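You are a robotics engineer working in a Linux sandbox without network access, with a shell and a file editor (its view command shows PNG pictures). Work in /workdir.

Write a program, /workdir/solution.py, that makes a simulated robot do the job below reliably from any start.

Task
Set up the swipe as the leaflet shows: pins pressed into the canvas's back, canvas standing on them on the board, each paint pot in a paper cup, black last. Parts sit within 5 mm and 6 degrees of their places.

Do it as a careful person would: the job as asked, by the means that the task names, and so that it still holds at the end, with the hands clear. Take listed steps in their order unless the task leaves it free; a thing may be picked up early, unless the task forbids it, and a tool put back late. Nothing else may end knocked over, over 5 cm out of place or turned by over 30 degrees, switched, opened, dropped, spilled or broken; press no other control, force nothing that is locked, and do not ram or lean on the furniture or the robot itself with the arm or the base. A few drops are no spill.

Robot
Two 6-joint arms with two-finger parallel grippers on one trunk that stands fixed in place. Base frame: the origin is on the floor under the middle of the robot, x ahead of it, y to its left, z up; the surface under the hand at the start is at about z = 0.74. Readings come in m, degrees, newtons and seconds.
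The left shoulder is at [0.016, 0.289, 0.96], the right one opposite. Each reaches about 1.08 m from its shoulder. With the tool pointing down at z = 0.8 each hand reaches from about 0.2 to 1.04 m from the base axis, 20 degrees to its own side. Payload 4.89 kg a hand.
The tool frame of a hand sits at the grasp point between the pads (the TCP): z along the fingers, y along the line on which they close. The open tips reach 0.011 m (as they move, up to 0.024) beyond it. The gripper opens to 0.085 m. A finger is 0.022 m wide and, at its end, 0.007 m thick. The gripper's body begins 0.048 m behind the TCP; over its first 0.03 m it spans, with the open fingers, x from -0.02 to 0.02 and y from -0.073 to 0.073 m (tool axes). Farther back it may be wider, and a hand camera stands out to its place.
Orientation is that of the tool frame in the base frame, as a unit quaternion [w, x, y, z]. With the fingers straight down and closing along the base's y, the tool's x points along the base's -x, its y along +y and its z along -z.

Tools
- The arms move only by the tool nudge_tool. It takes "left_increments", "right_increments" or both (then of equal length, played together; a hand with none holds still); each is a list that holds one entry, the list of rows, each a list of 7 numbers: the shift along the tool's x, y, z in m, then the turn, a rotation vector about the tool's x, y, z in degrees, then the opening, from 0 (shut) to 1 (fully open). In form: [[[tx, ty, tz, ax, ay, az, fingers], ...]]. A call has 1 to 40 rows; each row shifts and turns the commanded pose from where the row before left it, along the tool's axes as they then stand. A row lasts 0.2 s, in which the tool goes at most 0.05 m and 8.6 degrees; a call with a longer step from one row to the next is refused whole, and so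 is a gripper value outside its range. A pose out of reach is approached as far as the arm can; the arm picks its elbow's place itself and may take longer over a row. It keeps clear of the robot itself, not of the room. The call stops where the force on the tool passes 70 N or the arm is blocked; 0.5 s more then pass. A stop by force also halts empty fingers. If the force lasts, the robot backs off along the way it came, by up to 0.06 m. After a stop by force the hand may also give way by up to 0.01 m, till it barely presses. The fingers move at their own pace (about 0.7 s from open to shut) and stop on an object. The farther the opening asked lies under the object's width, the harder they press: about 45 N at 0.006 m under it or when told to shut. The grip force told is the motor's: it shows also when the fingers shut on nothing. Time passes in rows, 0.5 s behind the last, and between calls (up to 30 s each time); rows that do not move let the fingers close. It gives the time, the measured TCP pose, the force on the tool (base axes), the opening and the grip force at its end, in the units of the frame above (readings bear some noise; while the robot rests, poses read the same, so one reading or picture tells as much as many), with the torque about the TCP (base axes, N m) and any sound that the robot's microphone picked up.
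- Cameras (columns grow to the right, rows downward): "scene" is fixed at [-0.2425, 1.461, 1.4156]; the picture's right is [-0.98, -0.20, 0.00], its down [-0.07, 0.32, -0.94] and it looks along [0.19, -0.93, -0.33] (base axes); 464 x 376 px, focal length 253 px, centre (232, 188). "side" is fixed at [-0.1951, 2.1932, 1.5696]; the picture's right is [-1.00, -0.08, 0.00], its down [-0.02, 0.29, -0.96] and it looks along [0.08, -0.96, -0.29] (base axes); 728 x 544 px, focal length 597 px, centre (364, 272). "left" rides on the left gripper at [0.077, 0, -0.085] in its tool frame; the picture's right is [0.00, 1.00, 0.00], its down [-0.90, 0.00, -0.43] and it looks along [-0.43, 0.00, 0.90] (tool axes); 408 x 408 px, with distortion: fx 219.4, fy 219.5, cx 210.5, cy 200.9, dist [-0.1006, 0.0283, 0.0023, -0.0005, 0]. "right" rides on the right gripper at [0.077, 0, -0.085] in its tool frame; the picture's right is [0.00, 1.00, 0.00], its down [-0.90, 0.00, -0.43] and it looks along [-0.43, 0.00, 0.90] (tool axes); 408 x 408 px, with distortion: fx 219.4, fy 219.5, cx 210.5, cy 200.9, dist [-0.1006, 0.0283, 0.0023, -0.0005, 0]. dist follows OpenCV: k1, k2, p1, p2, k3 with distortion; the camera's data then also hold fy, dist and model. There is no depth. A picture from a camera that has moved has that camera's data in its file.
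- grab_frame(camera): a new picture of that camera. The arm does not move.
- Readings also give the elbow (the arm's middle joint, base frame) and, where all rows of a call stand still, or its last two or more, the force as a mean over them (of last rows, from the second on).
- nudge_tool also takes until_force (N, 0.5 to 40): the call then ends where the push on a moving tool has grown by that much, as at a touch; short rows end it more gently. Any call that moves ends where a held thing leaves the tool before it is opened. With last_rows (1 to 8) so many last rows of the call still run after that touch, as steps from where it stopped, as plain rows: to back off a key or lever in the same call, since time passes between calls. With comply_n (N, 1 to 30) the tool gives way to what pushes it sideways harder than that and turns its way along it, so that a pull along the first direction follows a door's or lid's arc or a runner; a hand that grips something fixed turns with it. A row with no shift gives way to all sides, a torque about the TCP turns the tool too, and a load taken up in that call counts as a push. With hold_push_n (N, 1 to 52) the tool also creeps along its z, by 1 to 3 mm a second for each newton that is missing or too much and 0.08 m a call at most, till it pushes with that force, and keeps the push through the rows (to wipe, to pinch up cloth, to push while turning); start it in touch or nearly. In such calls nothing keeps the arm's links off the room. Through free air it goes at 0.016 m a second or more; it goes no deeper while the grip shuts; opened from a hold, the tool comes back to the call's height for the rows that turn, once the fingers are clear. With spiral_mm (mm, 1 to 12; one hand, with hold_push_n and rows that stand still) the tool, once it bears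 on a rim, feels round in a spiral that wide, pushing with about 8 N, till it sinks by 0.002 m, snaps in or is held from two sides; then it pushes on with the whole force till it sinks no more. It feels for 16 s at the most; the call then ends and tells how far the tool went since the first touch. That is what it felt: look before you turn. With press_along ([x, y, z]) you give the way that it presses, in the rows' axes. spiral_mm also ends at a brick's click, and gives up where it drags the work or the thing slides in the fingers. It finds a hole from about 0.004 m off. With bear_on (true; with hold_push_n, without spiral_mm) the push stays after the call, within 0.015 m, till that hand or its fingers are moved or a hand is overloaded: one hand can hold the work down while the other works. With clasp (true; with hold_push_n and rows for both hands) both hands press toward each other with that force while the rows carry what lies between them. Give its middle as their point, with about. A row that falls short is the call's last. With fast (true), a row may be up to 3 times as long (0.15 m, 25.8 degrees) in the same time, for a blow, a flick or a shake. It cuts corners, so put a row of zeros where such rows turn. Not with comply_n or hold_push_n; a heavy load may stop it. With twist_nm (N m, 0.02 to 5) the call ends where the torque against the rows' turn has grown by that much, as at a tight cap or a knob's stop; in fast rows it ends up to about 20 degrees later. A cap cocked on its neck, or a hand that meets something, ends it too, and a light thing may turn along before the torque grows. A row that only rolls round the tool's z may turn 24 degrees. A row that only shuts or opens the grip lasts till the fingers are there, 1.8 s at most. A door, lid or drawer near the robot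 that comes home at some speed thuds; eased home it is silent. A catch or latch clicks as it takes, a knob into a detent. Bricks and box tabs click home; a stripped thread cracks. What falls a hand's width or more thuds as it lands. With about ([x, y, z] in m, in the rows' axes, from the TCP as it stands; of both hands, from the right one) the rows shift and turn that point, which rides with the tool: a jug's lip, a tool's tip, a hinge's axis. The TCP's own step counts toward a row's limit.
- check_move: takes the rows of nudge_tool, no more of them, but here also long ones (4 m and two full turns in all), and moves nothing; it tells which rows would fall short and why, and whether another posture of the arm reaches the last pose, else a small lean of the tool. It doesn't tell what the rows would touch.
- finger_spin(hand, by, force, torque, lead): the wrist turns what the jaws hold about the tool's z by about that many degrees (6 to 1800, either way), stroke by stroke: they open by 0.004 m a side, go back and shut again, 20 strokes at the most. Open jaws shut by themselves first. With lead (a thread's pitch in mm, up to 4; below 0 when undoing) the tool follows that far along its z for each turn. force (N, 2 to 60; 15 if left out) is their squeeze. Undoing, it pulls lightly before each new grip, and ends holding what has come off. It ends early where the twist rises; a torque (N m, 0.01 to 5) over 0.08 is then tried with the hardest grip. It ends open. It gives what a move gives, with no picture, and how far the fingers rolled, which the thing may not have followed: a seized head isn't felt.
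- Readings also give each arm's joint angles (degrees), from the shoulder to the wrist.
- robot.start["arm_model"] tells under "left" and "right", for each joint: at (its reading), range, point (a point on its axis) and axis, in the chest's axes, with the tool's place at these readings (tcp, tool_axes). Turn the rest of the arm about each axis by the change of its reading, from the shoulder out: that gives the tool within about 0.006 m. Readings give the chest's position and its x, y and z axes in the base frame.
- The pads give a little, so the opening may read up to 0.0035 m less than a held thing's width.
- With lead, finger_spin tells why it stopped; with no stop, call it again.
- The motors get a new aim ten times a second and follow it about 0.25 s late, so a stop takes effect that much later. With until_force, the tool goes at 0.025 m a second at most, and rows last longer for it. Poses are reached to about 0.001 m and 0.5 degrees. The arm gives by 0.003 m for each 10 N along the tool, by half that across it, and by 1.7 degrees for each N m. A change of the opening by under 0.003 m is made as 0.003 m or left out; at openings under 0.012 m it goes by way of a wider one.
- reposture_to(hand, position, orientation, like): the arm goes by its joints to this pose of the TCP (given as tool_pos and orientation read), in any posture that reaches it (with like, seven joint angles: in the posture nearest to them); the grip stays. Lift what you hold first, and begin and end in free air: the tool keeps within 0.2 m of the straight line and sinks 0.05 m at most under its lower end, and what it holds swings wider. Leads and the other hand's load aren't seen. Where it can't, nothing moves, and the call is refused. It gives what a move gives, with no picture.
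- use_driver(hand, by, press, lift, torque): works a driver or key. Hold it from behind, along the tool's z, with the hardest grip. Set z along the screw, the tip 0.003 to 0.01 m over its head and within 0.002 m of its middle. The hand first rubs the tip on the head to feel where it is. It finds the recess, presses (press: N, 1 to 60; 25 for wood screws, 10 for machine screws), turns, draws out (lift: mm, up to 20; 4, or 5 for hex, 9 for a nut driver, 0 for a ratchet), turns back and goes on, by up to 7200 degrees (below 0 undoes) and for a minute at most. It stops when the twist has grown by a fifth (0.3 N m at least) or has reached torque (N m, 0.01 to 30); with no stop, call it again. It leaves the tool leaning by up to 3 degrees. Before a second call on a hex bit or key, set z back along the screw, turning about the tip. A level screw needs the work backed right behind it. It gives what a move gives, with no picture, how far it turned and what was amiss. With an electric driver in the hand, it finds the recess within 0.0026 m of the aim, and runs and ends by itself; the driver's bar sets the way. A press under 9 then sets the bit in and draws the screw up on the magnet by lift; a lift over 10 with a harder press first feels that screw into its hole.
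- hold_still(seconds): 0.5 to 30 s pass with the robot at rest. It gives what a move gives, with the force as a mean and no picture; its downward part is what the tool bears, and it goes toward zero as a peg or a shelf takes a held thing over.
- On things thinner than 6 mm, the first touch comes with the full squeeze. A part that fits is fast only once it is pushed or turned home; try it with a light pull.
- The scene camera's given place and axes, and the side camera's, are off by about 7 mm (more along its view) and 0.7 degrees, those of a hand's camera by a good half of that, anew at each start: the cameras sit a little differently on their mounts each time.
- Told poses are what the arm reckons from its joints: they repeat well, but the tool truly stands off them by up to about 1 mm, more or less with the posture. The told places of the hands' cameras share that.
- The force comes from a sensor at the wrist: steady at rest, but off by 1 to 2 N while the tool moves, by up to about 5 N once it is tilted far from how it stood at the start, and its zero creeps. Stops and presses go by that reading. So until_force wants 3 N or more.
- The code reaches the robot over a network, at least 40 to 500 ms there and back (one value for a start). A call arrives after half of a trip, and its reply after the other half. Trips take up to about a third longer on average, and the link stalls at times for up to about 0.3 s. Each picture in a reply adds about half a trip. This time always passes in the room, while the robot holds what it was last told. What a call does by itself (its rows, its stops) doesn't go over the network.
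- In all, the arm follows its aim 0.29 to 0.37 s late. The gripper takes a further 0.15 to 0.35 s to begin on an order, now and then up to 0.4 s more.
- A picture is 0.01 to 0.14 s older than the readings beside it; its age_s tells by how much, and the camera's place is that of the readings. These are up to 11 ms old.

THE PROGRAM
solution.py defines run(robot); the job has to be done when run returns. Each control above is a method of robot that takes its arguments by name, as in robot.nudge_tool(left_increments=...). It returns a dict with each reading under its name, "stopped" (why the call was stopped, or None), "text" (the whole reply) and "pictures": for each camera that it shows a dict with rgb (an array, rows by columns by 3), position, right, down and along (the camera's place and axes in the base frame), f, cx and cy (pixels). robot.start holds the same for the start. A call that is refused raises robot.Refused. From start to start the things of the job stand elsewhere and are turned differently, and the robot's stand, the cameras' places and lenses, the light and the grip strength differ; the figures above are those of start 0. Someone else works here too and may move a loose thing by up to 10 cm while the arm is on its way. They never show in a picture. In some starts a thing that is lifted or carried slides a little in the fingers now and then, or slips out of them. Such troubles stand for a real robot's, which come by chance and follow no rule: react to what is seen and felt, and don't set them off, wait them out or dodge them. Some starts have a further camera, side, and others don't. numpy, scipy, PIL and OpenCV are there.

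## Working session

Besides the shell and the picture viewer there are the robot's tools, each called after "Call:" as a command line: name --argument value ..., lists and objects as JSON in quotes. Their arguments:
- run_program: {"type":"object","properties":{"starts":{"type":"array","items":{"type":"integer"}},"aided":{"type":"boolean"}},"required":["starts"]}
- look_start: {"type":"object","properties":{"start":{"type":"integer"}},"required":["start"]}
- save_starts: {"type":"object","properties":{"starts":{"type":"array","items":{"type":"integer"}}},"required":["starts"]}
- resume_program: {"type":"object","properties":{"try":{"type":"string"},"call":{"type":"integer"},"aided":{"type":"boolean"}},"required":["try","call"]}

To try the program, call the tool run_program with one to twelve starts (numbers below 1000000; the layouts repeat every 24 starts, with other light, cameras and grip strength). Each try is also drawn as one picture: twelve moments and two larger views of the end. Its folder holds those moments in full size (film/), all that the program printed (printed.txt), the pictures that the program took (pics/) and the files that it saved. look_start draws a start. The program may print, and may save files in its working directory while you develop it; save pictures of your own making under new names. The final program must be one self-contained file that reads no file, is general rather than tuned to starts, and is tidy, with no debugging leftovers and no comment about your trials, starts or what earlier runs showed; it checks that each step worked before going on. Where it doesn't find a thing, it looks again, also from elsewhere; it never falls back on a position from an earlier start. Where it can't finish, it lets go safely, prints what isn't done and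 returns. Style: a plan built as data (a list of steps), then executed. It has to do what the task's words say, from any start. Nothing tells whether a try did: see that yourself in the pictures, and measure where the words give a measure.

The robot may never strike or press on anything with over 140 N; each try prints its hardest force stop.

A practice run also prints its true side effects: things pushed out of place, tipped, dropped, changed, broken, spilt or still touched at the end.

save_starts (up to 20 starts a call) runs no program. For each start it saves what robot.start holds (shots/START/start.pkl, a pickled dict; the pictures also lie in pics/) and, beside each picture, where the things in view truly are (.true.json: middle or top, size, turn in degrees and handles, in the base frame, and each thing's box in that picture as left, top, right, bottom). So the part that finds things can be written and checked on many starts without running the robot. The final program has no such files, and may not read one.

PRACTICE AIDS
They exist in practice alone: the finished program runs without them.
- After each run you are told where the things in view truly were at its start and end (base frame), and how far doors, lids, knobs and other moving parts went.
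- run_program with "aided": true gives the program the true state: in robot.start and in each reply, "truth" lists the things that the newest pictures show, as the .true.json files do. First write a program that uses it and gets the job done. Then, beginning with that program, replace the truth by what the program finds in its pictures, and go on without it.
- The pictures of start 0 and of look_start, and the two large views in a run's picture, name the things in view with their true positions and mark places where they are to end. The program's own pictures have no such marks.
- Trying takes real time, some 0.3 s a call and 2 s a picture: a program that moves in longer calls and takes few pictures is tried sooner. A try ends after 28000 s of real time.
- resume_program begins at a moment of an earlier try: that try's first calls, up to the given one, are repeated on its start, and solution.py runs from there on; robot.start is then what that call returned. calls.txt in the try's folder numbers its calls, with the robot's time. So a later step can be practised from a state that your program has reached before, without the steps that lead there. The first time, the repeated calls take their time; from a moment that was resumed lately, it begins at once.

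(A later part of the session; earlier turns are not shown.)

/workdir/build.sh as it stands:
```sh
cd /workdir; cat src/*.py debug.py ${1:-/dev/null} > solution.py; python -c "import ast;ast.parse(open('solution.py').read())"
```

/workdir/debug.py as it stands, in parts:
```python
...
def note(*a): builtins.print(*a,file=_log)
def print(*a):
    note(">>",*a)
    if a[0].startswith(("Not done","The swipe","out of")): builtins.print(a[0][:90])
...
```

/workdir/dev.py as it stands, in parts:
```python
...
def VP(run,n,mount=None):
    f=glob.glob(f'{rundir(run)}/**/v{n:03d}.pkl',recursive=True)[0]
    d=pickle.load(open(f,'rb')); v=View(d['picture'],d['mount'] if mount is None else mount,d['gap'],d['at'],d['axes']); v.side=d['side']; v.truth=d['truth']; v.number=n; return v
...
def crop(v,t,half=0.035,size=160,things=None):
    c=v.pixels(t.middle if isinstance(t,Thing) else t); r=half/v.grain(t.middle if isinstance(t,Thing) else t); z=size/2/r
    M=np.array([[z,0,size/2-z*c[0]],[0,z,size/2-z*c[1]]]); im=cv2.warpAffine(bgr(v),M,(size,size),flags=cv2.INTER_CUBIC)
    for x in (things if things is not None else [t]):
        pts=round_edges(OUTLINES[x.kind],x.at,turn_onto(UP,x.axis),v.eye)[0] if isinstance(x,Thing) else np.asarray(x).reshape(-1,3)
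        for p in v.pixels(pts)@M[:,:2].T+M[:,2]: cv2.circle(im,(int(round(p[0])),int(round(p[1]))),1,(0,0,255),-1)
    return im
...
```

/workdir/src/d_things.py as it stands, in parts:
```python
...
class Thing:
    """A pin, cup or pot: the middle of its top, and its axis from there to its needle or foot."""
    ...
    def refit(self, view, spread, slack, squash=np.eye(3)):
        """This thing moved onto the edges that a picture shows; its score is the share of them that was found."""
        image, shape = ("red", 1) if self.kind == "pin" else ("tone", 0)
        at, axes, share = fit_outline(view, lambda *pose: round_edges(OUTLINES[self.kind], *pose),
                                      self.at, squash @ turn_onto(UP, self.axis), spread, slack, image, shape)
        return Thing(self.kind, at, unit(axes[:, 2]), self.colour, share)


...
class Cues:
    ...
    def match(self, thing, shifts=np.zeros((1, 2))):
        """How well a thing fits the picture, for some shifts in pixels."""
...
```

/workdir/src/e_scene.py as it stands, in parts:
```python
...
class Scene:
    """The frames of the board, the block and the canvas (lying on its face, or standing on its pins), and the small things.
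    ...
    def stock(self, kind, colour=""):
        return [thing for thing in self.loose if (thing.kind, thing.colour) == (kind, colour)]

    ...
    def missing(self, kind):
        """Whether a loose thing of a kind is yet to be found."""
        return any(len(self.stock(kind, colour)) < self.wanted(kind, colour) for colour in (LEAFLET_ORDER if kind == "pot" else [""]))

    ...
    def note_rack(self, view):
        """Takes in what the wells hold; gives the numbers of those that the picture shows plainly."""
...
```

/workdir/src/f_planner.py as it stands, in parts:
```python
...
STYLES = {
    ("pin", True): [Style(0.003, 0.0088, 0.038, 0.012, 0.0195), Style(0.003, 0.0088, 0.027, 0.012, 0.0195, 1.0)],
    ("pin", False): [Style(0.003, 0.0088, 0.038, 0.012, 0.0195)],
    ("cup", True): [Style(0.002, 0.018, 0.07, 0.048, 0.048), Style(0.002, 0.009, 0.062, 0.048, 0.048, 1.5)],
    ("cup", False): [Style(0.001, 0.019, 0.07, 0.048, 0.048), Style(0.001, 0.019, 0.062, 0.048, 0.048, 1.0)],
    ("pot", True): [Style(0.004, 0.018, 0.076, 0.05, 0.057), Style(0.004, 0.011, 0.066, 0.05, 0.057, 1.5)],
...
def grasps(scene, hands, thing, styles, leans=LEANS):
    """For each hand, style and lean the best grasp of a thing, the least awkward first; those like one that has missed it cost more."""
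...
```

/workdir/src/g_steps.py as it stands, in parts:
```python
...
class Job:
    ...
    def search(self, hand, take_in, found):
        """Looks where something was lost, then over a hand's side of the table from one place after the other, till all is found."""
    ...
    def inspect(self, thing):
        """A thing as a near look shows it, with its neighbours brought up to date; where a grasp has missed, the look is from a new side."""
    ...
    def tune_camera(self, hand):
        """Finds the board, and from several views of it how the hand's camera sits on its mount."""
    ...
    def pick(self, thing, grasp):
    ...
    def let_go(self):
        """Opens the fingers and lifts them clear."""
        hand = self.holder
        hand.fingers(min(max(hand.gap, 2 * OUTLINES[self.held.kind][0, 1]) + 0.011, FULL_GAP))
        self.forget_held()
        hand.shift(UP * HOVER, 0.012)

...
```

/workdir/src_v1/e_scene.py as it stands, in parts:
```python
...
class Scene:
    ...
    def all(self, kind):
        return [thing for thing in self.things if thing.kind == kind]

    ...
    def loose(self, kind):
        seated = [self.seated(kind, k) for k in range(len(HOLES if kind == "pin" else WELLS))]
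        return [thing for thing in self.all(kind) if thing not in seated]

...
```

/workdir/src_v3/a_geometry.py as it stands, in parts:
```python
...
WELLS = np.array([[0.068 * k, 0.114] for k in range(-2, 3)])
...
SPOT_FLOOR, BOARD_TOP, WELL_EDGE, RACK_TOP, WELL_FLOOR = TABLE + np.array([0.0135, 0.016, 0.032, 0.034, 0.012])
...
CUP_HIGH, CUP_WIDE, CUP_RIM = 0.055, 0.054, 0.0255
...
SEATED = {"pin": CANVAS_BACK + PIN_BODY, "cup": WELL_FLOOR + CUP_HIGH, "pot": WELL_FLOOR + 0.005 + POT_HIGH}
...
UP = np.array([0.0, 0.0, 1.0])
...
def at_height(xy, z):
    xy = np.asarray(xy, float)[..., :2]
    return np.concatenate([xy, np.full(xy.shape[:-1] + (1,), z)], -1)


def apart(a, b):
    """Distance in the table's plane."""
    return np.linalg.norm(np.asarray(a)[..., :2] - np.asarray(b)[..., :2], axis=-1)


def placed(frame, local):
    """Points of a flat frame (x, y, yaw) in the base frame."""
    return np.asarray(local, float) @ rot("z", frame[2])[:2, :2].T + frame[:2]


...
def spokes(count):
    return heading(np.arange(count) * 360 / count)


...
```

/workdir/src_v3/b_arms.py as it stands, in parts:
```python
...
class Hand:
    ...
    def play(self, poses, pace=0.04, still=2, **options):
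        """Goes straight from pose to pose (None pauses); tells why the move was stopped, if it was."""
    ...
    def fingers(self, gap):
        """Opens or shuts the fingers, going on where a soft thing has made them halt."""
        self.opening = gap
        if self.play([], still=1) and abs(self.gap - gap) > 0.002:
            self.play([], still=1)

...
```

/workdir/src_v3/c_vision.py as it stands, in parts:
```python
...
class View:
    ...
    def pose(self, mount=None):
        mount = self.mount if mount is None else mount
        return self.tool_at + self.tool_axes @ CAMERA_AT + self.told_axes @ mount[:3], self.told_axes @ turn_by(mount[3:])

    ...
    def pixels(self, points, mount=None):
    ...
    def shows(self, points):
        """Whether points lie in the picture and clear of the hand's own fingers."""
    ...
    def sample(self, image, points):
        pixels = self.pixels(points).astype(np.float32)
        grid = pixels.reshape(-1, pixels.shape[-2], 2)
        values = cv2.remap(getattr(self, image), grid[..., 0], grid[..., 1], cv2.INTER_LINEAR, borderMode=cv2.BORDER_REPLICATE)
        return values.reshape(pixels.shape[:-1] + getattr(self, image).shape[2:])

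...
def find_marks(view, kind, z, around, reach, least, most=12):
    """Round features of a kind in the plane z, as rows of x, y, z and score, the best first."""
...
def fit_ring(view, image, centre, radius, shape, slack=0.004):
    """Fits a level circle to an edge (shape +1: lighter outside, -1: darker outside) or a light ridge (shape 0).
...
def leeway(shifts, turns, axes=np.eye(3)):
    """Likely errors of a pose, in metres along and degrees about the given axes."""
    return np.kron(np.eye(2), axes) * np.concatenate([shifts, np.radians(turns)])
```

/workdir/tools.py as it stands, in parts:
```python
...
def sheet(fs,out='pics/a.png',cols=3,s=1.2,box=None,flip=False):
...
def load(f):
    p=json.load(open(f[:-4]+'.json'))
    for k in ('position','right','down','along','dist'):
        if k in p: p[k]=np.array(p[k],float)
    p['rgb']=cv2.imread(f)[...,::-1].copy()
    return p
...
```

```bash
cd /workdir && cat > racktest.py <<'E'
from dev import *
import re,sys
from multiprocessing import Pool
def cases():
    out=[]
    for f in sorted(glob.glob('runs/0*/log.txt')):
        run=f.split('/')[1]
        if int(run[:3])<15: continue
        look=None; board=None
        for l in open(f):
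            if 'look v' in l: look=int(l.split()[1][1:])
            m=re.match(r'   (mount \w+ \[.*?\]|board marks \[.*?\]) \[(.*?)\]',l)
            if m: board=np.array(m[2].split(),float)
            if l.startswith('   rack') and board is not None and not(out and out[-1][:2]==(run,look)): out.append((run,look,board))
    return out
def one(c):
    run,look,board=c
    v=VP(run,look)
    if not v.truth: return []
    sc=Scene(); sc.board=board; sc.note_rack(v); res=[]
    for k,w in enumerate(placed(board,WELLS)):
        here=[t for t in v.truth if apart(t['centre'],w)<0.02 and ('cup' in t['name'] or 'pot' in t['name'])]
        if any(t['tilt']>6 or t['centre'][2]>0.81 for t in here): continue
        true='pot' if any('pot' in t['name'] for t in here) else 'cup' if here else 'empty'
        top=at_height(w,SEATED.get(true,WELL_EDGE))
        if v.shows(top+spokes(12)*0.03).all() and np.linalg.norm(v.pixels(top)-v.pixels(v.eye+v.pose()[1]@[0,-0.17,1]))<70: res.append((run,look,k,true,sc.wells[k]))
    return res
if __name__=='__main__':
    cs=cases(); print(len(cs))
    with Pool(2) as p: res=sum(p.map(one,cs),[])
    print(Counter((r[3],r[4]) for r in res))
    pickle.dump((cs,res),open('rack.pkl','wb'))
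E
time python racktest.py
```

```text
381
Counter({('empty', 'empty'): 367, ('cup', 'cup'): 244, ('empty', 'unknown'): 118, ('pot', 'pot'): 46, ('cup', 'unknown'): 4})
real	0m59.374s
user	1m47.021s
sys	0m7.475s
```

```bash
cd /workdir && cat > t1.py <<'E'
from dev import *
cs,res=pickle.load(open('rack.pkl','rb')); B={(r,l):b for r,l,b in cs}
ims=[]
bad=[r for r in res if r[3]=='cup' and r[4]!='cup']; e=[r for r in res if r[3]=='empty' and r[4]!='empty']
print(Counter(r[0] for r in e))
for run,look,k,true,got in bad+e[::6]:
    v=VP(run,look); w=placed(B[run,look],WELLS)[k]; t=Thing('cup',at_height(w,SEATED['cup']),-UP)
    im=crop(v,t.middle,0.06,220,things=[]); cv2.putText(im,f'{run[4:]}/{look} {k} {true}',(3,14),0,0.4,(0,0,255),1); ims.append(im)
    if true=='cup':
        mk=find_marks(v,'rim',SEATED['cup'],w,0.02,0.0,3); print(run,look,mk[:1],[fit_ring(v,'light',m,CUP_RIM,0,0.003) for m in mk[:1]], t.refit(v,leeway([0.001,0.001,0],[0,0,0]),0.002).score)
sheet(ims,cols=8,s=1)
E
python t1.py
```

```text
Counter({'017_start9': 6, '019_start16': 6, '021_start16': 6, '019_start12': 5, '019_start8': 5, '020_start21': 5, '020_start22': 5, '021_start21': 5, '021_start22': 5, '017_start6': 4, '017_start8': 4, '019_start13': 4, '019_start14': 4, '020_start13': 4, '020_start14': 4, '017_start0': 3, '017_start1': 3, '017_start2': 3, '018_start0': 3, '019_start10': 3, '019_start11': 3, '019_start18': 3, '019_start20': 3, '020_start10': 3, '020_start20': 3, '021_start18': 3, '021_start2': 3, '021_start20': 3, '019_start19': 2, '020_start18': 2, '017_start7': 1, '018_start7': 1, '019_start15': 1})
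021_start2 54 [[0.8664 0.0948 0.807  0.55  ]] [(array([0.8653, 0.0956, 0.807 ]), np.float64(0.024680532746035808), np.float64(0.6666666666666666))] 0.6279608401634299
021_start2 55 [[0.8659 0.0965 0.807  0.5337]] [(array([0.8657, 0.0965, 0.807 ]), np.float64(0.025549695121344376), np.float64(0.6875))] 0.5849075185866537
021_start2 60 [[0.8667 0.0963 0.807  0.7478]] [(array([0.8659, 0.0958, 0.807 ]), np.float64(0.024901012382635198), np.float64(0.7916666666666666))] 0.6341463414634146
021_start2 72 [[ 0.8636 -0.1777  0.807   0.3444]] [(array([ 0.8652, -0.1773,  0.807 ]), np.float64(0.025208081572044932), np.float64(0.7916666666666666))] 0.95
```

View /workdir/pics/a.png

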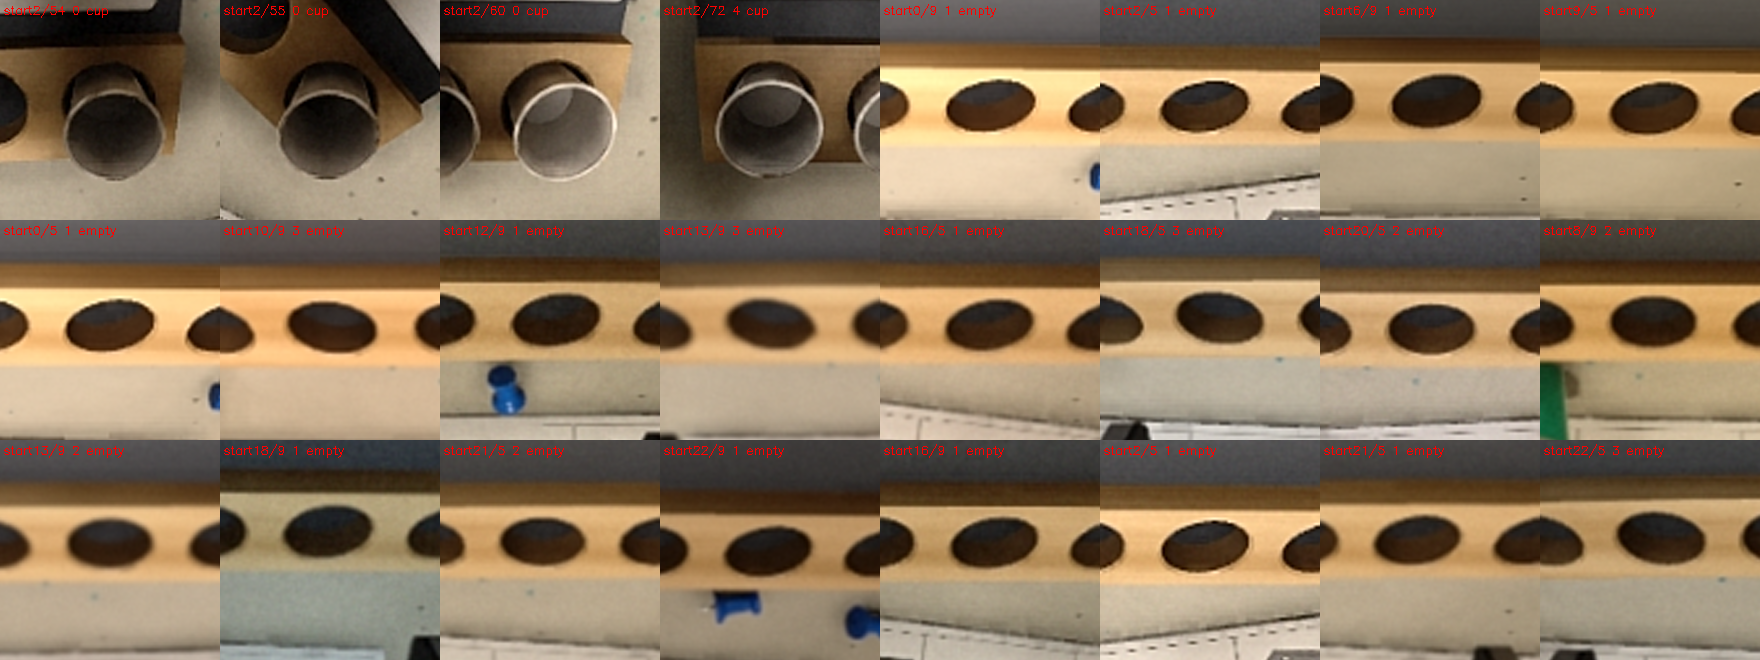

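```bash
cd /workdir && cat > t1.py <<'E'
from dev import *
cs,res=pickle.load(open('rack.pkl','rb')); B={(r,l):b for r,l,b in cs}
def flat(v,c,z):
    ax=np.linspace(-0.034,0.034,220); g=at_height(np.stack(np.meshgrid(c[0]+ax,c[1]+ax,indexing='ij'),-1),z)
    im=np.ascontiguousarray(v.sample('rgb',g)[...,::-1]); im=np.clip(im*200/np.percentile(im,95),0,255).astype(np.uint8)
    for a in spokes(24): cv2.circle(im,(int(round(109.5+a[1]*CUP_RIM/0.068*219)),int(round(109.5+a[0]*CUP_RIM/0.068*219))),1,(0,0,255),-1)
    return im
ims=[]
def add(run,look,k=None):
    v=VP(run,look)
    for t in v.truth:
        if 'cup' in t['name'] and (k is None and apart(t['centre'],v.tool_at)<0.02 or k is not None and apart(t['centre'],placed(B[run,look],WELLS)[k])<0.01):
            im=flat(v,t['centre'],t['centre'][2]+0.0272); cv2.putText(im,f'{run[4:]}/{look} {k}',(3,14),0,0.4,(0,0,255),1); ims.append(im)
for n in (51,52,53): add('021_start2',n)
for n in (54,55,56,60,64,68,72,73): 
    if ('021_start2',n) in B: add('021_start2',n,0)
ok=[r for r in res if r[3]=='cup']
for r in ok[::12]: add(*r[:3])
sheet(ims,cols=8,s=1)
E
python t1.py
```

```text
(no output)
```

View /workdir/pics/a.png

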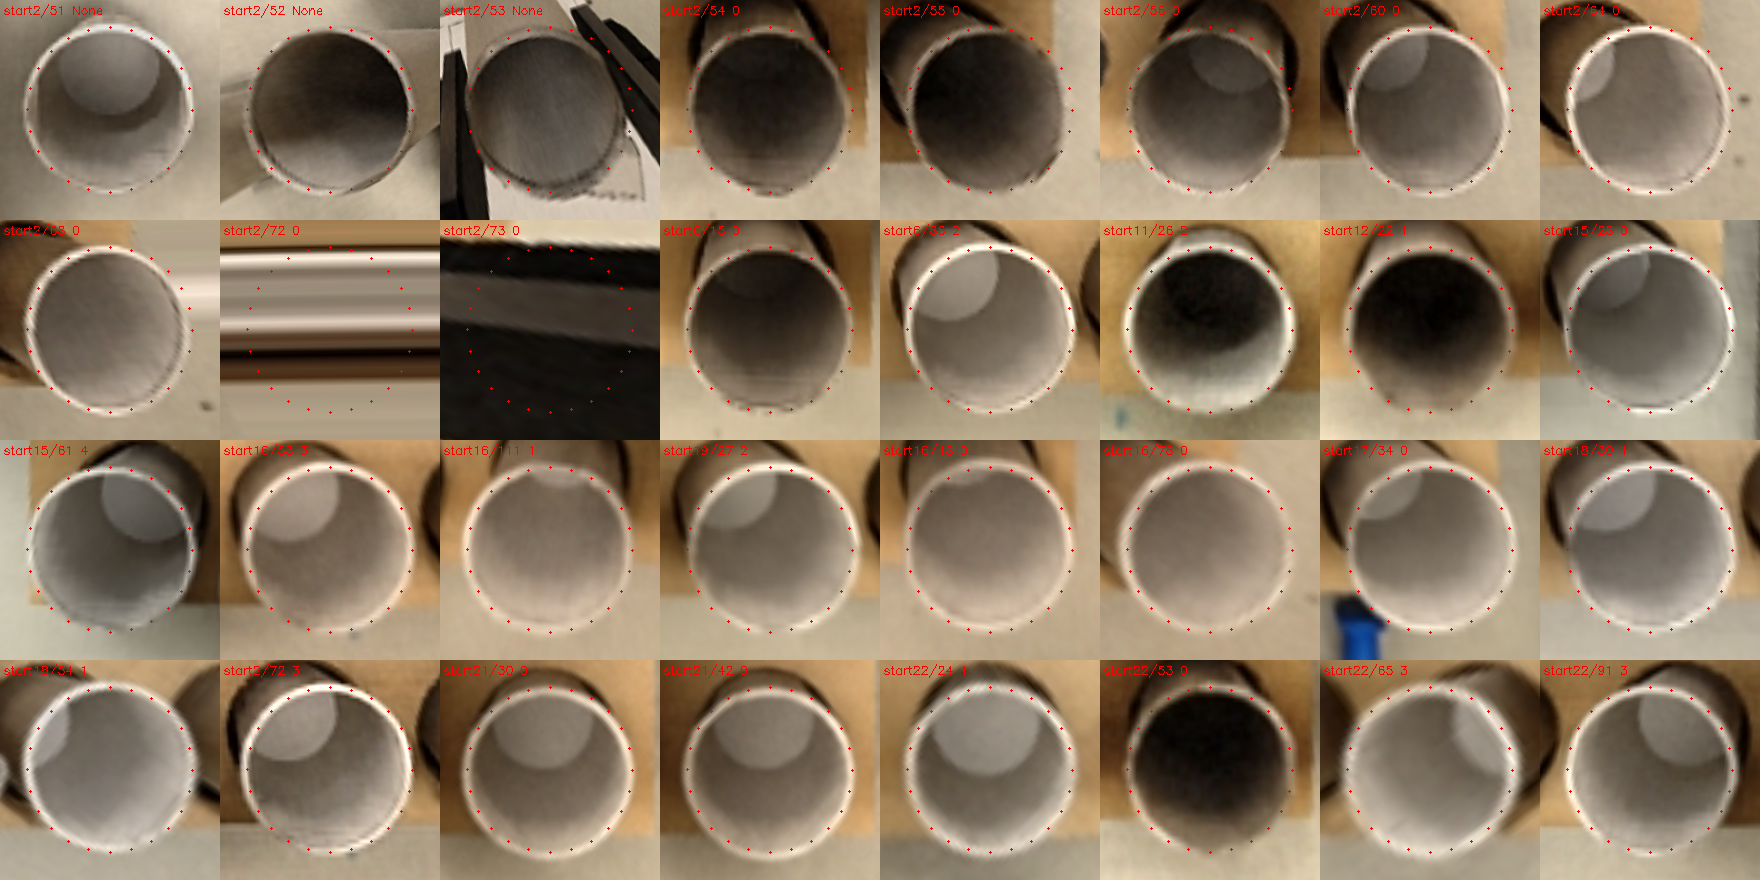

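```bash
cd /workdir && python - <<'E'
import re,glob
for f in sorted(glob.glob('/workdir/runs/0*/log.txt')):
    run=f.split('/')[-2]; out=[]; cur=None
    for l in open(f):
        if l.startswith('   hover cup'): cur=[]; out.append(cur)
        m=re.search(r' g(0\.\d+) (\S+) (.*)',l)
        if m and cur is not None:
            g=float(m[1])
            if g<0.055: cur.append(f"{'' if cur and abs(last-g)<0.0004 else format(g*1000,'.1f')+':'}{m[2]}{'!' if 'held thing' in m[3] else ''}"); last=g
            elif cur: cur=None
    if out: print(run,' | '.join(' '.join(c[:5]) for c in out[:7]))
E
```

```text
017_start0 49.1:0.9! 0.9 0.4
017_start1 52.1:0.2! 47.6:0.0! 0.0 | 48.4:1.8 1.6 0.9 2.0!
017_start3 48.8:2.1 1.4 1.3 0.9 1.1
017_start6 49.0:2.0 1.7 1.6 1.4 | 49.3:1.4 1.6 1.2 1.7 1.7 |  | 49.0:2.5 1.5 1.7 2.0! | 49.3:1.6 0.4
017_start7 48.7:1.7 1.3 1.2 1.2 1.2
017_start8 48.8:2.4 1.2 1.3 2.1 | 49.2:1.9 48.3:0.1!
017_start9 49.2:1.3 1.3 1.7 1.3 1.2
019_start11 48.8:2.0 1.4 1.4 1.8 |  | 49.1:2.0 1.7 1.2 1.5 | 48.8:1.9 0.9 1.3 0.8 | 48.8:1.3 1.1 0.9 2.0 | 49.1:2.3 1.3 1.1 1.2
019_start12 49.2:2.7 1.2 1.0 1.5 |  | 48.8:1.8 1.0 1.1 1.9 | 49.2:1.4 0.9 0.8 1.6 1.3 | 48.5:1.1 1.2 1.3 1.1 | 48.8:1.3 1.1 1.3 1.6
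019_start15 49.3:1.3 48.8:0.0! | 48.0:7.6 0.0! | 48.0:2.7 1.5 1.7 2.6 | 49.5:2.2! 48.4:0.0! | 49.3:1.5! 48.8:0.6 1.3 1.2 | 49.3:1.0! 48.8:1.2 0.8 1.0 | 48.0:1.7 2.1 1.4 1.9
019_start16 49.1:2.3 1.2 1.5 1.4 | 49.1:1.8 1.3 1.4 1.2 1.2 | 49.1:2.0 48.4:0.1! |  | 48.8:1.1 1.3 0.6 0.9! | 49.1:1.4 1.6! 48.4:1.5 1.0 48.8:1.3 | 49.1:2.3 48.4:0.0! 0.0 0.1
019_start17 48.6:1.1! | 49.3:1.2! | 48.3:1.9 | 49.3:1.7! | 49.3:1.4!
019_start18 48.8:1.4 | 48.8:0.7! |  | 48.8:1.3! | 48.0:2.6
019_start19 49.0:1.9 1.5 1.3 1.9 | 49.3:1.5 1.2 0.9 1.9 | 49.0:1.3 1.2 1.0 0.9 | 49.3:2.0 1.3 1.5 1.0 | 49.3:2.3 1.4 1.2 1.5!
020_start17 
020_start18 49.2:2.1 48.0:0.0!
020_start21 48.8:1.6 1.3 1.6 1.8 | 48.8:1.7 48.0:0.1!
020_start22 48.0:0.1 0.0
021_start16 49.1:1.4 48.4:0.0! | 49.1:2.2 1.9 0.8 0.7 1.7 | 49.1:1.8 48.4:0.0! | 49.1:1.8 48.4:0.0! | 49.1:2.5 0.8! 1.1 1.5 1.5
021_start17 49.3:1.9 48.6:1.1 0.8 1.9 | 48.3:1.9 47.9:1.9 2.1 2.1 1.4
021_start18 49.2:1.8 48.0:0.1! | 49.2:2.3 1.6 1.5 1.0 | 45.2:18.9 48.8:1.5! 1.2 1.2 1.7 | 47.6:2.0 |  | 48.0:2.3 1.7 1.5 2.0 1.4!
021_start2 48.8:0.0! 0.7 0.2 0.7 | 48.4:1.7 1.6 1.5 2.2 | 47.5:3.0 2.1 2.5 2.8 | 47.5:2.5 1.1 1.7 1.8 | 48.4:0.1! 1.3 0.4 0.4 1.1
021_start21 48.8:2.7 0.9 1.6 1.9 | 48.8:1.6 47.6:0.1! | 51.2:0.2! 48.8:1.1 1.3 1.0 0.9
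021_start22 49.2:2.2 1.1 1.7 1.6 | 48.7:1.6 1.4 1.4 1.2 | 48.5:1.8 | 49.2:1.8 48.7:1.0 1.6 1.9! | 48.7:2.3 | 48.5:1.8 1.7 1.0 1.7 | 49.2:1.9
```

```bash
cd /workdir && grep -B5 -A4 "g0.0452" runs/021_start18/log.txt | cut -c1-260; grep -B4 -A3 " 7.6 " runs/019_start15/log.txt | cut -c1-260 | head -30; grep -B2 -A2 "#192 " runs/021_start2/log.txt | cut -c1-300; grep -n "^19[0-3]\b" runs/021_start2/calls.txt | cut -c1-300; head -3 runs/021_start2/calls.txt
```

```text
      ('right', 0.07, 2.1, 25) None
  . #55 150.3 r [ 0.7954 -0.3826  0.8385] e[ 0.1  0.3 -0. ] F[-0.8 -0.2  0.4] g0.0704 0.2 
  look v022 right
   hover cup [0.5592 0.2299 0.    ] 7.016709298534876e-15 1.0
  . #57 153.5 r [ 0.795  -0.3826  0.799 ] e[-0.3  0.3  0.5] F[-0.6 -0.4  0.8] g0.0704 0.1 
  . #58 154.8 r [ 0.7949 -0.3829  0.8002] e[-0.4  0.   1.7] F[-1.6 -0.5  3.8] g0.0452 18.9 
  . #59 155.8 r [ 0.7954 -0.3829  0.8474] e[-118.6 -412.   -44.8] F[-0.7  0.2 -0.3] g0.0488 1.5 stopped in row 2 (right hand): the held thing left
  look v023 right
   tight [-0.7012  0.1696 -0.9864] 0.58 1.5
   loose [-1.4753 -0.352   3.524 ] [0.0959 0.248  0.0458] 0.93
  . #39 104.2 r [ 0.7447 -0.3361  0.8387] e[-0.4  0.1  0.2] F[-0.8  0.6  1. ] g0.0704 0.0 
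  look v017 right
   hover cup [0.1861 0.0577 0.    ] 7.016709298534876e-15 0.91
  . #41 107.3 r [ 0.7448 -0.3363  0.7985] e[-0.3 -0.1 -0. ] F[-0.2 -0.3  1.4] g0.0704 0.0 
  . #42 108.6 r [ 0.7449 -0.3363  0.7992] e[-0.2 -0.1  0.7] F[-0.9 -0.3  3.6] g0.048 7.6 
  . #43 109.7 r [ 0.7442 -0.3362  0.8778] e[-172.2 -382.9  -13.4] F[0.6 0.4 0.7] g0.0484 0.0 stopped in row 3 (right hand): the held thing left
  look v018 right
   tight [0.0853 0.0996 0.3323] [ 0.0032  0.0088 -0.0015] 0.54
  . #190 553.7 r [ 0.6505 -0.287   0.8377] e[-0.1  0.3  0. ] F[-0.1 -1.   1.7] g0.0703 0.1 
  . #191 556.9 r [ 0.6506 -0.2874  0.7984] e[ 0.  -0.1  0.7] F[-0.5 -0.2  1. ] g0.0703 0.0 
  . #192 559.2 r [ 0.6504 -0.2871  0.798 ] e[-0.2  0.2  0.3] F[ 0.2 -0.2  0.6] g0.0488 0.0 stopped in row 1 (right hand): the held thing left
  . #193 564.4 r [0.8662 0.0967 0.89  ] e[ 0.9 -0.4  0. ] F[-0.4  0.   1. ] g0.0488 0.7 
  look v053 right
190:190 553.7 s nudge_tool
191:191 556.9 s nudge_tool
192:192 559.2 s nudge_tool
193:193 564.4 s nudge_tool
1 3.7 s nudge_tool
2 7.6 s nudge_tool
3 8.0 s grab_frame
```

```bash
cd /workdir && cat > solution.py <<'E'
import numpy as np
def run(robot):
    s=[1]
    def go(gaps,move=0.0):
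        s[0]*=-1
        r=robot.nudge_tool(right_increments=[[[move*s[0],0,0,0,0,0,g/0.085] for g in gaps]])
        return r
    log=open('log.txt','w')
    for name,start,ramp in (('70',0.07,[0.048]),('58',0.058,[0.048]),('54',0.054,[0.048]),('70ramp',0.07,[0.064,0.058,0.054,0.051,0.048])):
        for extra in (0,1,2,3):
            out=[]
            for i in range(7):
                go([start]*2); 
                r=go(ramp+[0.048]*extra,0.0006)
                q=robot.hold_still(seconds=0.5)
                out.append(f"{r['right_finger_gap']*1000:.1f}/{r['right_gripper_force']:.0f}>{q['right_finger_gap']*1000:.1f}")
            print(name,extra,*out,file=log)
E
```

```text
(no output)
```

Call:
run_program --starts '[2,18]' --aided true

```text
start 2: the program ran to its end; ended at 589 s after 336 calls; force stops 0; side effects: none; picture: runs/022_start2/film.png
truly, at the start (base frame, m): narrow canvas middle [0.802, 0.235, 0.751], turned 0.0 degrees; small paper cup middle [0.649, -0.286, 0.768], turned 14.0 degrees; green paint pot middle [0.971, -0.292, 0.778], turned 2.0 degrees; small paper cup middle [0.677, -0.368, 0.768], turned 9.0 degrees; magenta paint pot middle [1.055, -0.337, 0.778], turned -151.0 degrees; small paper cup middle [0.717, -0.503, 0.768], turned -9.0 degrees; teal paint pot middle [0.855, -0.278, 0.778], turned -2.0 degrees; small paper cup middle [0.645, -0.182, 0.768], turned -3.0 degrees; violet paint pot middle [0.901, -0.565, 0.778], turned 131.0 degrees; small paper cup middle [0.772, -0.328, 0.768], turned 22.0 degrees; black paint pot middle [0.86, -0.425, 0.778], turned -19.0 degrees; blue push pin middle [0.739, 0.43, 0.752], turned -113.0 degrees; blue push pin middle [0.627, 0.335, 0.752], turned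 118.0 degrees; blue push pin middle [0.989, 0.435, 0.752], turned 69.0 degrees; blue push pin middle [1.071, 0.353, 0.752], turned 24.0 degrees; pin block middle [0.797, 0.35, 0.75], turned -90.0 degrees
truly, at the end (base frame, m): narrow canvas middle [0.802, 0.235, 0.751], turned 0.0 degrees; small paper cup middle [0.649, -0.286, 0.768], turned 14.0 degrees; green paint pot middle [0.971, -0.292, 0.778], turned 2.0 degrees; small paper cup middle [0.677, -0.368, 0.768], turned 9.0 degrees; magenta paint pot middle [1.055, -0.337, 0.778], turned -151.0 degrees; small paper cup middle [0.717, -0.503, 0.768], turned -9.0 degrees; teal paint pot middle [0.855, -0.278, 0.778], turned -2.0 degrees; small paper cup middle [0.645, -0.182, 0.768], turned -3.0 degrees; violet paint pot middle [0.901, -0.565, 0.778], turned 131.0 degrees; small paper cup middle [0.772, -0.328, 0.768], turned 22.0 degrees; black paint pot middle [0.86, -0.425, 0.778], turned -19.0 degrees; blue push pin middle [0.739, 0.43, 0.752], turned -113.0 degrees; blue push pin middle [0.627, 0.335, 0.752], turned 118.0 degrees; blue push pin middle [0.989, 0.435, 0.752], turned 69.0 degrees; blue push pin middle [1.071, 0.353, 0.752], turned 24.0 degrees; pin block middle [0.797, 0.35, 0.75], turned -90.0 degrees

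start 18: the program ran to its end; ended at 502 s after 336 calls; force stops 0; side effects: none; picture: runs/022_start18/film.png
truly, at the start (base frame, m): narrow canvas middle [0.872, 0.206, 0.751], turned -2.0 degrees; small paper cup middle [0.701, -0.299, 0.768], turned -19.0 degrees; green paint pot middle [1.0, -0.296, 0.778], turned 81.0 degrees; small paper cup middle [0.717, -0.379, 0.768], turned 2.0 degrees; magenta paint pot middle [1.126, -0.409, 0.778], turned -26.0 degrees; small paper cup middle [0.73, -0.503, 0.768], turned 1.0 degrees; teal paint pot middle [0.91, -0.274, 0.778], turned -3.0 degrees; small paper cup middle [0.786, -0.264, 0.768], turned 3.0 degrees; violet paint pot middle [0.847, -0.534, 0.778], turned -139.0 degrees; small paper cup middle [0.796, -0.384, 0.768], turned 9.0 degrees; black paint pot middle [0.905, -0.357, 0.778], turned -5.0 degrees; blue push pin middle [0.696, 0.397, 0.752], turned 157.0 degrees; blue push pin middle [0.919, 0.401, 0.752], turned 40.0 degrees; blue push pin middle [0.858, 0.304, 0.752], turned 42.0 degrees; blue push pin middle [1.068, 0.301, 0.752], turned 53.0 degrees
truly, at the end (base frame, m): narrow canvas middle [0.872, 0.206, 0.751], turned -2.0 degrees; small paper cup middle [0.701, -0.299, 0.768], turned -19.0 degrees; green paint pot middle [1.0, -0.296, 0.778], turned 81.0 degrees; small paper cup middle [0.717, -0.379, 0.768], turned 2.0 degrees; magenta paint pot middle [1.126, -0.409, 0.778], turned -26.0 degrees; small paper cup middle [0.73, -0.503, 0.768], turned 1.0 degrees; teal paint pot middle [0.91, -0.274, 0.778], turned -3.0 degrees; small paper cup middle [0.786, -0.264, 0.768], turned 3.0 degrees; violet paint pot middle [0.847, -0.534, 0.778], turned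 -139.0 degrees; small paper cup middle [0.796, -0.384, 0.768], turned 9.0 degrees; black paint pot middle [0.905, -0.357, 0.778], turned -5.0 degrees; blue push pin middle [0.696, 0.397, 0.752], turned 157.0 degrees; blue push pin middle [0.919, 0.401, 0.752], turned 40.0 degrees; blue push pin middle [0.858, 0.304, 0.752], turned 42.0 degrees; blue push pin middle [1.068, 0.301, 0.752], turned 53.0 degrees
```

```bash
cd /workdir && cat runs/022_start2/log.txt; echo; cat runs/022_start18/log.txt
```

```text
70 0 48.4/0>48.4 48.4/0>48.4 48.4/0>48.4 48.4/0>48.4 48.4/0>48.4 48.4/0>48.4 48.4/0>48.4
70 1 48.4/0>48.4 48.4/0>48.4 48.4/0>48.4 48.4/0>48.4 48.4/0>48.4 48.4/0>48.4 48.4/0>48.4
70 2 48.4/0>48.4 48.4/0>48.4 48.4/0>48.4 48.4/0>48.4 48.4/0>48.4 48.4/0>48.4 48.4/0>48.4
70 3 48.4/0>48.4 48.4/0>48.4 48.4/0>48.4 48.4/0>48.4 48.4/0>48.4 48.4/0>48.4 48.4/0>48.4
58 0 48.4/0>48.4 48.4/0>48.4 48.4/0>48.4 48.4/0>48.4 48.4/0>48.4 48.4/0>48.4 48.4/0>48.4
58 1 48.4/0>48.4 48.4/0>48.4 48.4/0>48.4 48.4/0>48.4 48.4/0>48.4 48.4/0>48.4 48.4/0>48.4
58 2 48.4/0>48.4 48.4/0>48.4 48.4/0>48.4 48.4/0>48.4 48.4/0>48.4 48.4/0>48.4 48.4/0>48.4
58 3 48.4/0>48.4 48.0/0>48.0 48.0/0>48.0 48.0/0>48.0 48.0/0>48.0 48.0/0>48.0 48.0/0>48.0
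54 0 48.0/0>48.0 48.0/0>48.0 48.0/0>48.0 48.0/0>48.0 48.0/0>48.0 48.0/0>48.0 48.0/0>48.0
54 1 48.0/0>48.0 48.0/0>48.0 48.0/0>48.0 48.0/0>48.0 48.0/0>48.0 48.0/0>48.0 48.0/0>48.0
54 2 48.0/0>48.0 48.0/0>48.0 48.0/0>48.0 48.0/0>48.0 48.0/0>48.0 48.0/0>48.0 48.0/0>48.0
54 3 48.0/0>48.0 48.0/0>48.0 48.0/0>48.0 48.0/0>48.0 48.0/0>48.0 48.0/0>48.0 48.0/0>48.0
70ramp 0 48.0/0>48.0 48.0/0>48.0 47.5/0>47.5 48.0/0>48.0 48.0/0>48.0 47.5/0>47.5 47.5/0>47.5
70ramp 1 48.0/0>48.0 47.5/0>47.5 47.5/0>47.5 48.4/0>48.4 48.4/0>48.4 48.0/0>48.0 47.5/0>47.5
70ramp 2 48.0/0>48.0 48.8/0>48.8 48.0/0>48.0 47.5/0>47.5 47.5/0>47.5 48.0/0>48.0 47.5/0>47.5
70ramp 3 47.5/0>47.5 47.5/0>47.5 47.5/0>47.5 47.5/0>47.5 47.5/0>47.5 48.8/0>48.8 47.5/0>47.5

70 0 48.4/0>48.4 48.4/0>48.4 48.4/0>48.4 48.4/0>48.4 48.4/0>48.4 48.4/0>48.4 48.4/0>48.4
70 1 48.4/0>48.4 48.4/0>48.4 48.4/0>48.4 48.4/0>48.4 48.4/0>48.4 48.4/0>48.4 48.4/0>48.4
70 2 48.4/0>48.4 48.4/0>48.4 48.4/0>48.4 48.4/0>48.4 48.4/0>48.4 48.4/0>48.4 48.4/0>48.4
70 3 48.4/0>48.4 48.4/0>48.4 48.4/0>48.4 48.4/0>48.4 48.4/0>48.4 48.4/0>48.4 48.4/0>48.4
58 0 48.4/0>48.4 48.4/0>48.4 48.4/0>48.4 48.4/0>48.4 48.4/0>48.4 48.4/0>48.4 48.4/0>48.4
58 1 48.4/0>48.4 48.4/0>48.4 48.4/0>48.4 48.4/0>48.4 48.4/0>48.4 48.4/0>48.4 48.4/0>48.4
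58 2 48.4/0>48.4 48.4/0>48.4 48.4/0>48.4 48.4/0>48.4 48.4/0>48.4 48.4/0>48.4 48.4/0>48.4
58 3 48.4/0>48.4 48.4/0>48.4 48.4/0>48.4 48.4/0>48.4 48.4/0>48.4 48.4/0>48.4 48.4/0>48.4
54 0 48.4/0>48.4 48.4/0>48.4 48.4/0>48.4 48.4/0>48.4 48.4/0>48.4 48.4/0>48.4 48.4/0>48.4
54 1 48.4/0>48.4 48.4/0>48.4 48.4/0>48.4 48.4/0>48.4 48.4/0>48.4 48.4/0>48.4 48.4/0>48.4
54 2 48.4/0>48.4 48.4/0>48.4 48.4/0>48.4 48.4/0>48.4 48.4/0>48.4 48.4/0>48.4 48.4/0>48.4
54 3 48.4/0>48.4 48.4/0>48.4 48.4/0>48.4 48.4/0>48.4 48.4/0>48.4 48.4/0>48.4 48.4/0>48.4
70ramp 0 48.0/0>48.0 48.0/0>48.0 48.0/0>48.0 47.6/0>47.6 48.0/0>48.0 48.0/0>48.0 47.6/0>47.6
70ramp 1 48.0/0>48.0 47.6/0>47.6 47.6/0>47.6 48.0/0>48.0 47.6/0>47.6 47.6/0>47.6 47.6/0>47.6
70ramp 2 48.0/0>48.0 47.6/0>47.6 47.6/0>47.6 47.6/0>47.6 47.6/0>47.6 47.6/0>47.6 47.6/0>47.6
70ramp 3 48.8/0>48.8 47.6/0>47.6 48.0/0>48.0 48.0/0>48.0 47.6/0>47.6 47.6/0>47.6 47.6/0>47.6
```

```bash
cd /workdir && cat > mode.py <<'E'
def run(robot):
    job=Job(robot); job.tune_camera(job.right); sc=job.scene; hand=job.right
    job.search(hand,job.take_in_right,lambda: not sc.missing('cup'))
    for g,cup in zip((0.0515,0.0505,0.0497,0.049,0.048),list(sc.stock('cup'))):
        cup=job.inspect(cup)
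        gr=grasps(sc,[hand],cup,STYLES['cup',False],np.arange(-20.,21,5))[0]
        gr.style=copy.copy(gr.style); gr.style.closing=g
        job.pick(cup,gr); out=[]
        def rec(): out.append(f"{hand.gap*1000:.1f}/{hand.squeeze}{'!' if hand.reply['stopped'] else ''}")
        rec()
        for i in range(14):
            hand.play([(hand.at+UP*0.05,hand.axes),(hand.at,hand.axes)],0.03); rec()
            if hand.at[2]>gr.at[2]+0.003: hand.play([(gr.at,hand.axes)],0.02)
            hand.fingers(0.066); hand.opening=g; hand.play([],still=1); out.append('|'); rec()
        note('RES',g,*out)
        job.let_go(); sc.loose.append(cup); job.inspect(cup)
E
sh build.sh mode.py
```

```text
(no output)
```

Call:
run_program --starts '[11,18,21]' --aided true

```text
start 11: the program ran to its end; ended at 549 s after 282 calls; force stops 0; side effects: none; picture: runs/023_start11/film.png
truly, at the start (base frame, m): narrow canvas middle [0.861, 0.126, 0.751], turned 2.0 degrees; small paper cup middle [0.737, -0.379, 0.768], turned 10.0 degrees; green paint pot middle [1.015, -0.341, 0.778], turned -25.0 degrees; small paper cup middle [0.7, -0.457, 0.768], turned 13.0 degrees; magenta paint pot middle [1.026, -0.506, 0.778], turned -10.0 degrees; small paper cup middle [0.71, -0.551, 0.768], turned -17.0 degrees; teal paint pot middle [0.91, -0.388, 0.778], turned -11.0 degrees; small paper cup middle [0.821, -0.396, 0.768], turned -8.0 degrees; violet paint pot middle [0.931, -0.596, 0.778], turned 35.0 degrees; small paper cup middle [0.834, -0.484, 0.768], turned -4.0 degrees; black paint pot middle [0.935, -0.495, 0.778], turned -9.0 degrees; blue push pin middle [0.846, 0.343, 0.752], turned 136.0 degrees; blue push pin middle [0.7, 0.261, 0.752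], turned 178.0 degrees; blue push pin middle [0.997, 0.284, 0.752], turned 167.0 degrees; blue push pin middle [0.933, 0.399, 0.752], turned 93.0 degrees; pin block middle [0.847, 0.25, 0.75], turned -90.0 degrees
truly, at the end (base frame, m): narrow canvas middle [0.861, 0.126, 0.751], turned 2.0 degrees; small paper cup middle [0.736, -0.379, 0.768], turned 11.0 degrees; green paint pot middle [1.015, -0.341, 0.778], turned -25.0 degrees; small paper cup middle [0.699, -0.457, 0.768], turned 14.0 degrees; magenta paint pot middle [1.026, -0.506, 0.778], turned -10.0 degrees; small paper cup middle [0.71, -0.55, 0.768], turned -19.0 degrees; teal paint pot middle [0.91, -0.388, 0.778], turned -11.0 degrees; small paper cup middle [0.819, -0.398, 0.768], turned -6.0 degrees; violet paint pot middle [0.931, -0.596, 0.778], turned 35.0 degrees; small paper cup middle [0.833, -0.484, 0.768], turned -6.0 degrees; black paint pot middle [0.935, -0.495, 0.778], turned -9.0 degrees; blue push pin middle [0.846, 0.343, 0.752], turned 136.0 degrees; blue push pin middle [0.7, 0.261, 0.752], turned 178.0 degrees; blue push pin middle [0.997, 0.284, 0.752], turned 167.0 degrees; blue push pin middle [0.933, 0.399, 0.752], turned 93.0 degrees; pouring board middle [0.846, -0.14, 0.757], turned -90.0 degrees

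start 18: the program ran to its end; ended at 481 s after 277 calls; force stops 0; side effects: none; picture: runs/023_start18/film.png
truly, at the start (base frame, m): narrow canvas middle [0.872, 0.206, 0.751], turned -2.0 degrees; small paper cup middle [0.701, -0.299, 0.768], turned -19.0 degrees; green paint pot middle [1.0, -0.296, 0.778], turned 81.0 degrees; small paper cup middle [0.717, -0.379, 0.768], turned 2.0 degrees; magenta paint pot middle [1.126, -0.409, 0.778], turned -26.0 degrees; small paper cup middle [0.73, -0.503, 0.768], turned 1.0 degrees; teal paint pot middle [0.91, -0.274, 0.778], turned -3.0 degrees; small paper cup middle [0.786, -0.264, 0.768], turned 3.0 degrees; violet paint pot middle [0.847, -0.534, 0.778], turned -139.0 degrees; small paper cup middle [0.796, -0.384, 0.768], turned 9.0 degrees; black paint pot middle [0.905, -0.357, 0.778], turned -5.0 degrees; blue push pin middle [0.696, 0.397, 0.752], turned 157.0 degrees; blue push pin middle [0.919, 0.401, 0.752], turned 40.0 degrees; blue push pin middle [0.858, 0.304, 0.752], turned 42.0 degrees; blue push pin middle [1.068, 0.301, 0.752], turned 53.0 degrees
truly, at the end (base frame, m): narrow canvas middle [0.872, 0.206, 0.751], turned -2.0 degrees; small paper cup middle [0.699, -0.298, 0.768], turned -18.0 degrees; green paint pot middle [1.0, -0.296, 0.778], turned 81.0 degrees; small paper cup middle [0.715, -0.378, 0.768], turned 0.0 degrees; magenta paint pot middle [1.126, -0.409, 0.778], turned -26.0 degrees; small paper cup middle [0.727, -0.503, 0.768], turned 3.0 degrees; teal paint pot middle [0.91, -0.274, 0.778], turned -3.0 degrees; small paper cup middle [0.787, -0.264, 0.768], turned 4.0 degrees; violet paint pot middle [0.847, -0.534, 0.778],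 turned -139.0 degrees; small paper cup middle [0.792, -0.384, 0.768], turned 11.0 degrees; black paint pot middle [0.905, -0.357, 0.778], turned -5.0 degrees; blue push pin middle [0.696, 0.397, 0.752], turned 157.0 degrees; blue push pin middle [0.919, 0.401, 0.752], turned 40.0 degrees; blue push pin middle [0.858, 0.304, 0.752], turned 42.0 degrees; blue push pin middle [1.068, 0.301, 0.752], turned 53.0 degrees; pouring board middle [0.846, -0.04, 0.757], turned -90.0 degrees

start 21: the program ran to its end; ended at 497 s after 281 calls; force stops 0; side effects: none; picture: runs/023_start21/film.png
truly, at the start (base frame, m): narrow canvas middle [0.784, 0.27, 0.751], turned 1.0 degrees; small paper cup middle [0.679, -0.243, 0.768], turned 13.0 degrees; green paint pot middle [0.957, -0.244, 0.778], turned 85.0 degrees; small paper cup middle [0.665, -0.322, 0.768], turned 7.0 degrees; magenta paint pot middle [1.031, -0.373, 0.778], turned 122.0 degrees; small paper cup middle [0.821, -0.448, 0.768], turned -1.0 degrees; teal paint pot middle [0.865, -0.236, 0.778], turned -130.0 degrees; small paper cup middle [0.77, -0.227, 0.768], turned 16.0 degrees; violet paint pot middle [0.907, -0.502, 0.778], turned -180.0 degrees; small paper cup middle [0.768, -0.313, 0.768], turned 15.0 degrees; black paint pot middle [0.854, -0.353, 0.778], turned -20.0 degrees; blue push pin middle [0.729, 0.49, 0.752], turned 167.0 degrees; blue push pin middle [0.63, 0.096, 0.752], turned 130.0 degrees; blue push pin middle [0.843, 0.351, 0.752], turned -116.0 degrees; blue push pin middle [0.893, 0.51, 0.752], turned 157.0 degrees
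truly, at the end (base frame, m): narrow canvas middle [0.784, 0.27, 0.751], turned 1.0 degrees; small paper cup middle [0.679, -0.243, 0.768], turned 9.0 degrees; green paint pot middle [0.957, -0.244, 0.778], turned 85.0 degrees; small paper cup middle [0.666, -0.322, 0.768], turned 16.0 degrees; magenta paint pot middle [1.031, -0.373, 0.778], turned 122.0 degrees; small paper cup middle [0.822, -0.448, 0.768], turned 2.0 degrees; teal paint pot middle [0.865, -0.236, 0.778], turned -130.0 degrees; small paper cup middle [0.77, -0.227, 0.768], turned 19.0 degrees; violet paint pot middle [0.907, -0.502, 0.778], turned -180.0 degrees; small paper cup middle [0.768, -0.312, 0.768], turned 19.0 degrees; black paint pot middle [0.854, -0.353, 0.778], turned -20.0 degrees; blue push pin middle [0.729, 0.49, 0.752], turned 167.0 degrees; blue push pin middle [0.63, 0.096, 0.752], turned 130.0 degrees; blue push pin middle [0.843, 0.351, 0.752], turned -116.0 degrees; blue push pin middle [0.893, 0.51, 0.752], turned 157.0 degrees; pouring board middle [0.796, 0.01, 0.757], turned -90.0 degrees
```

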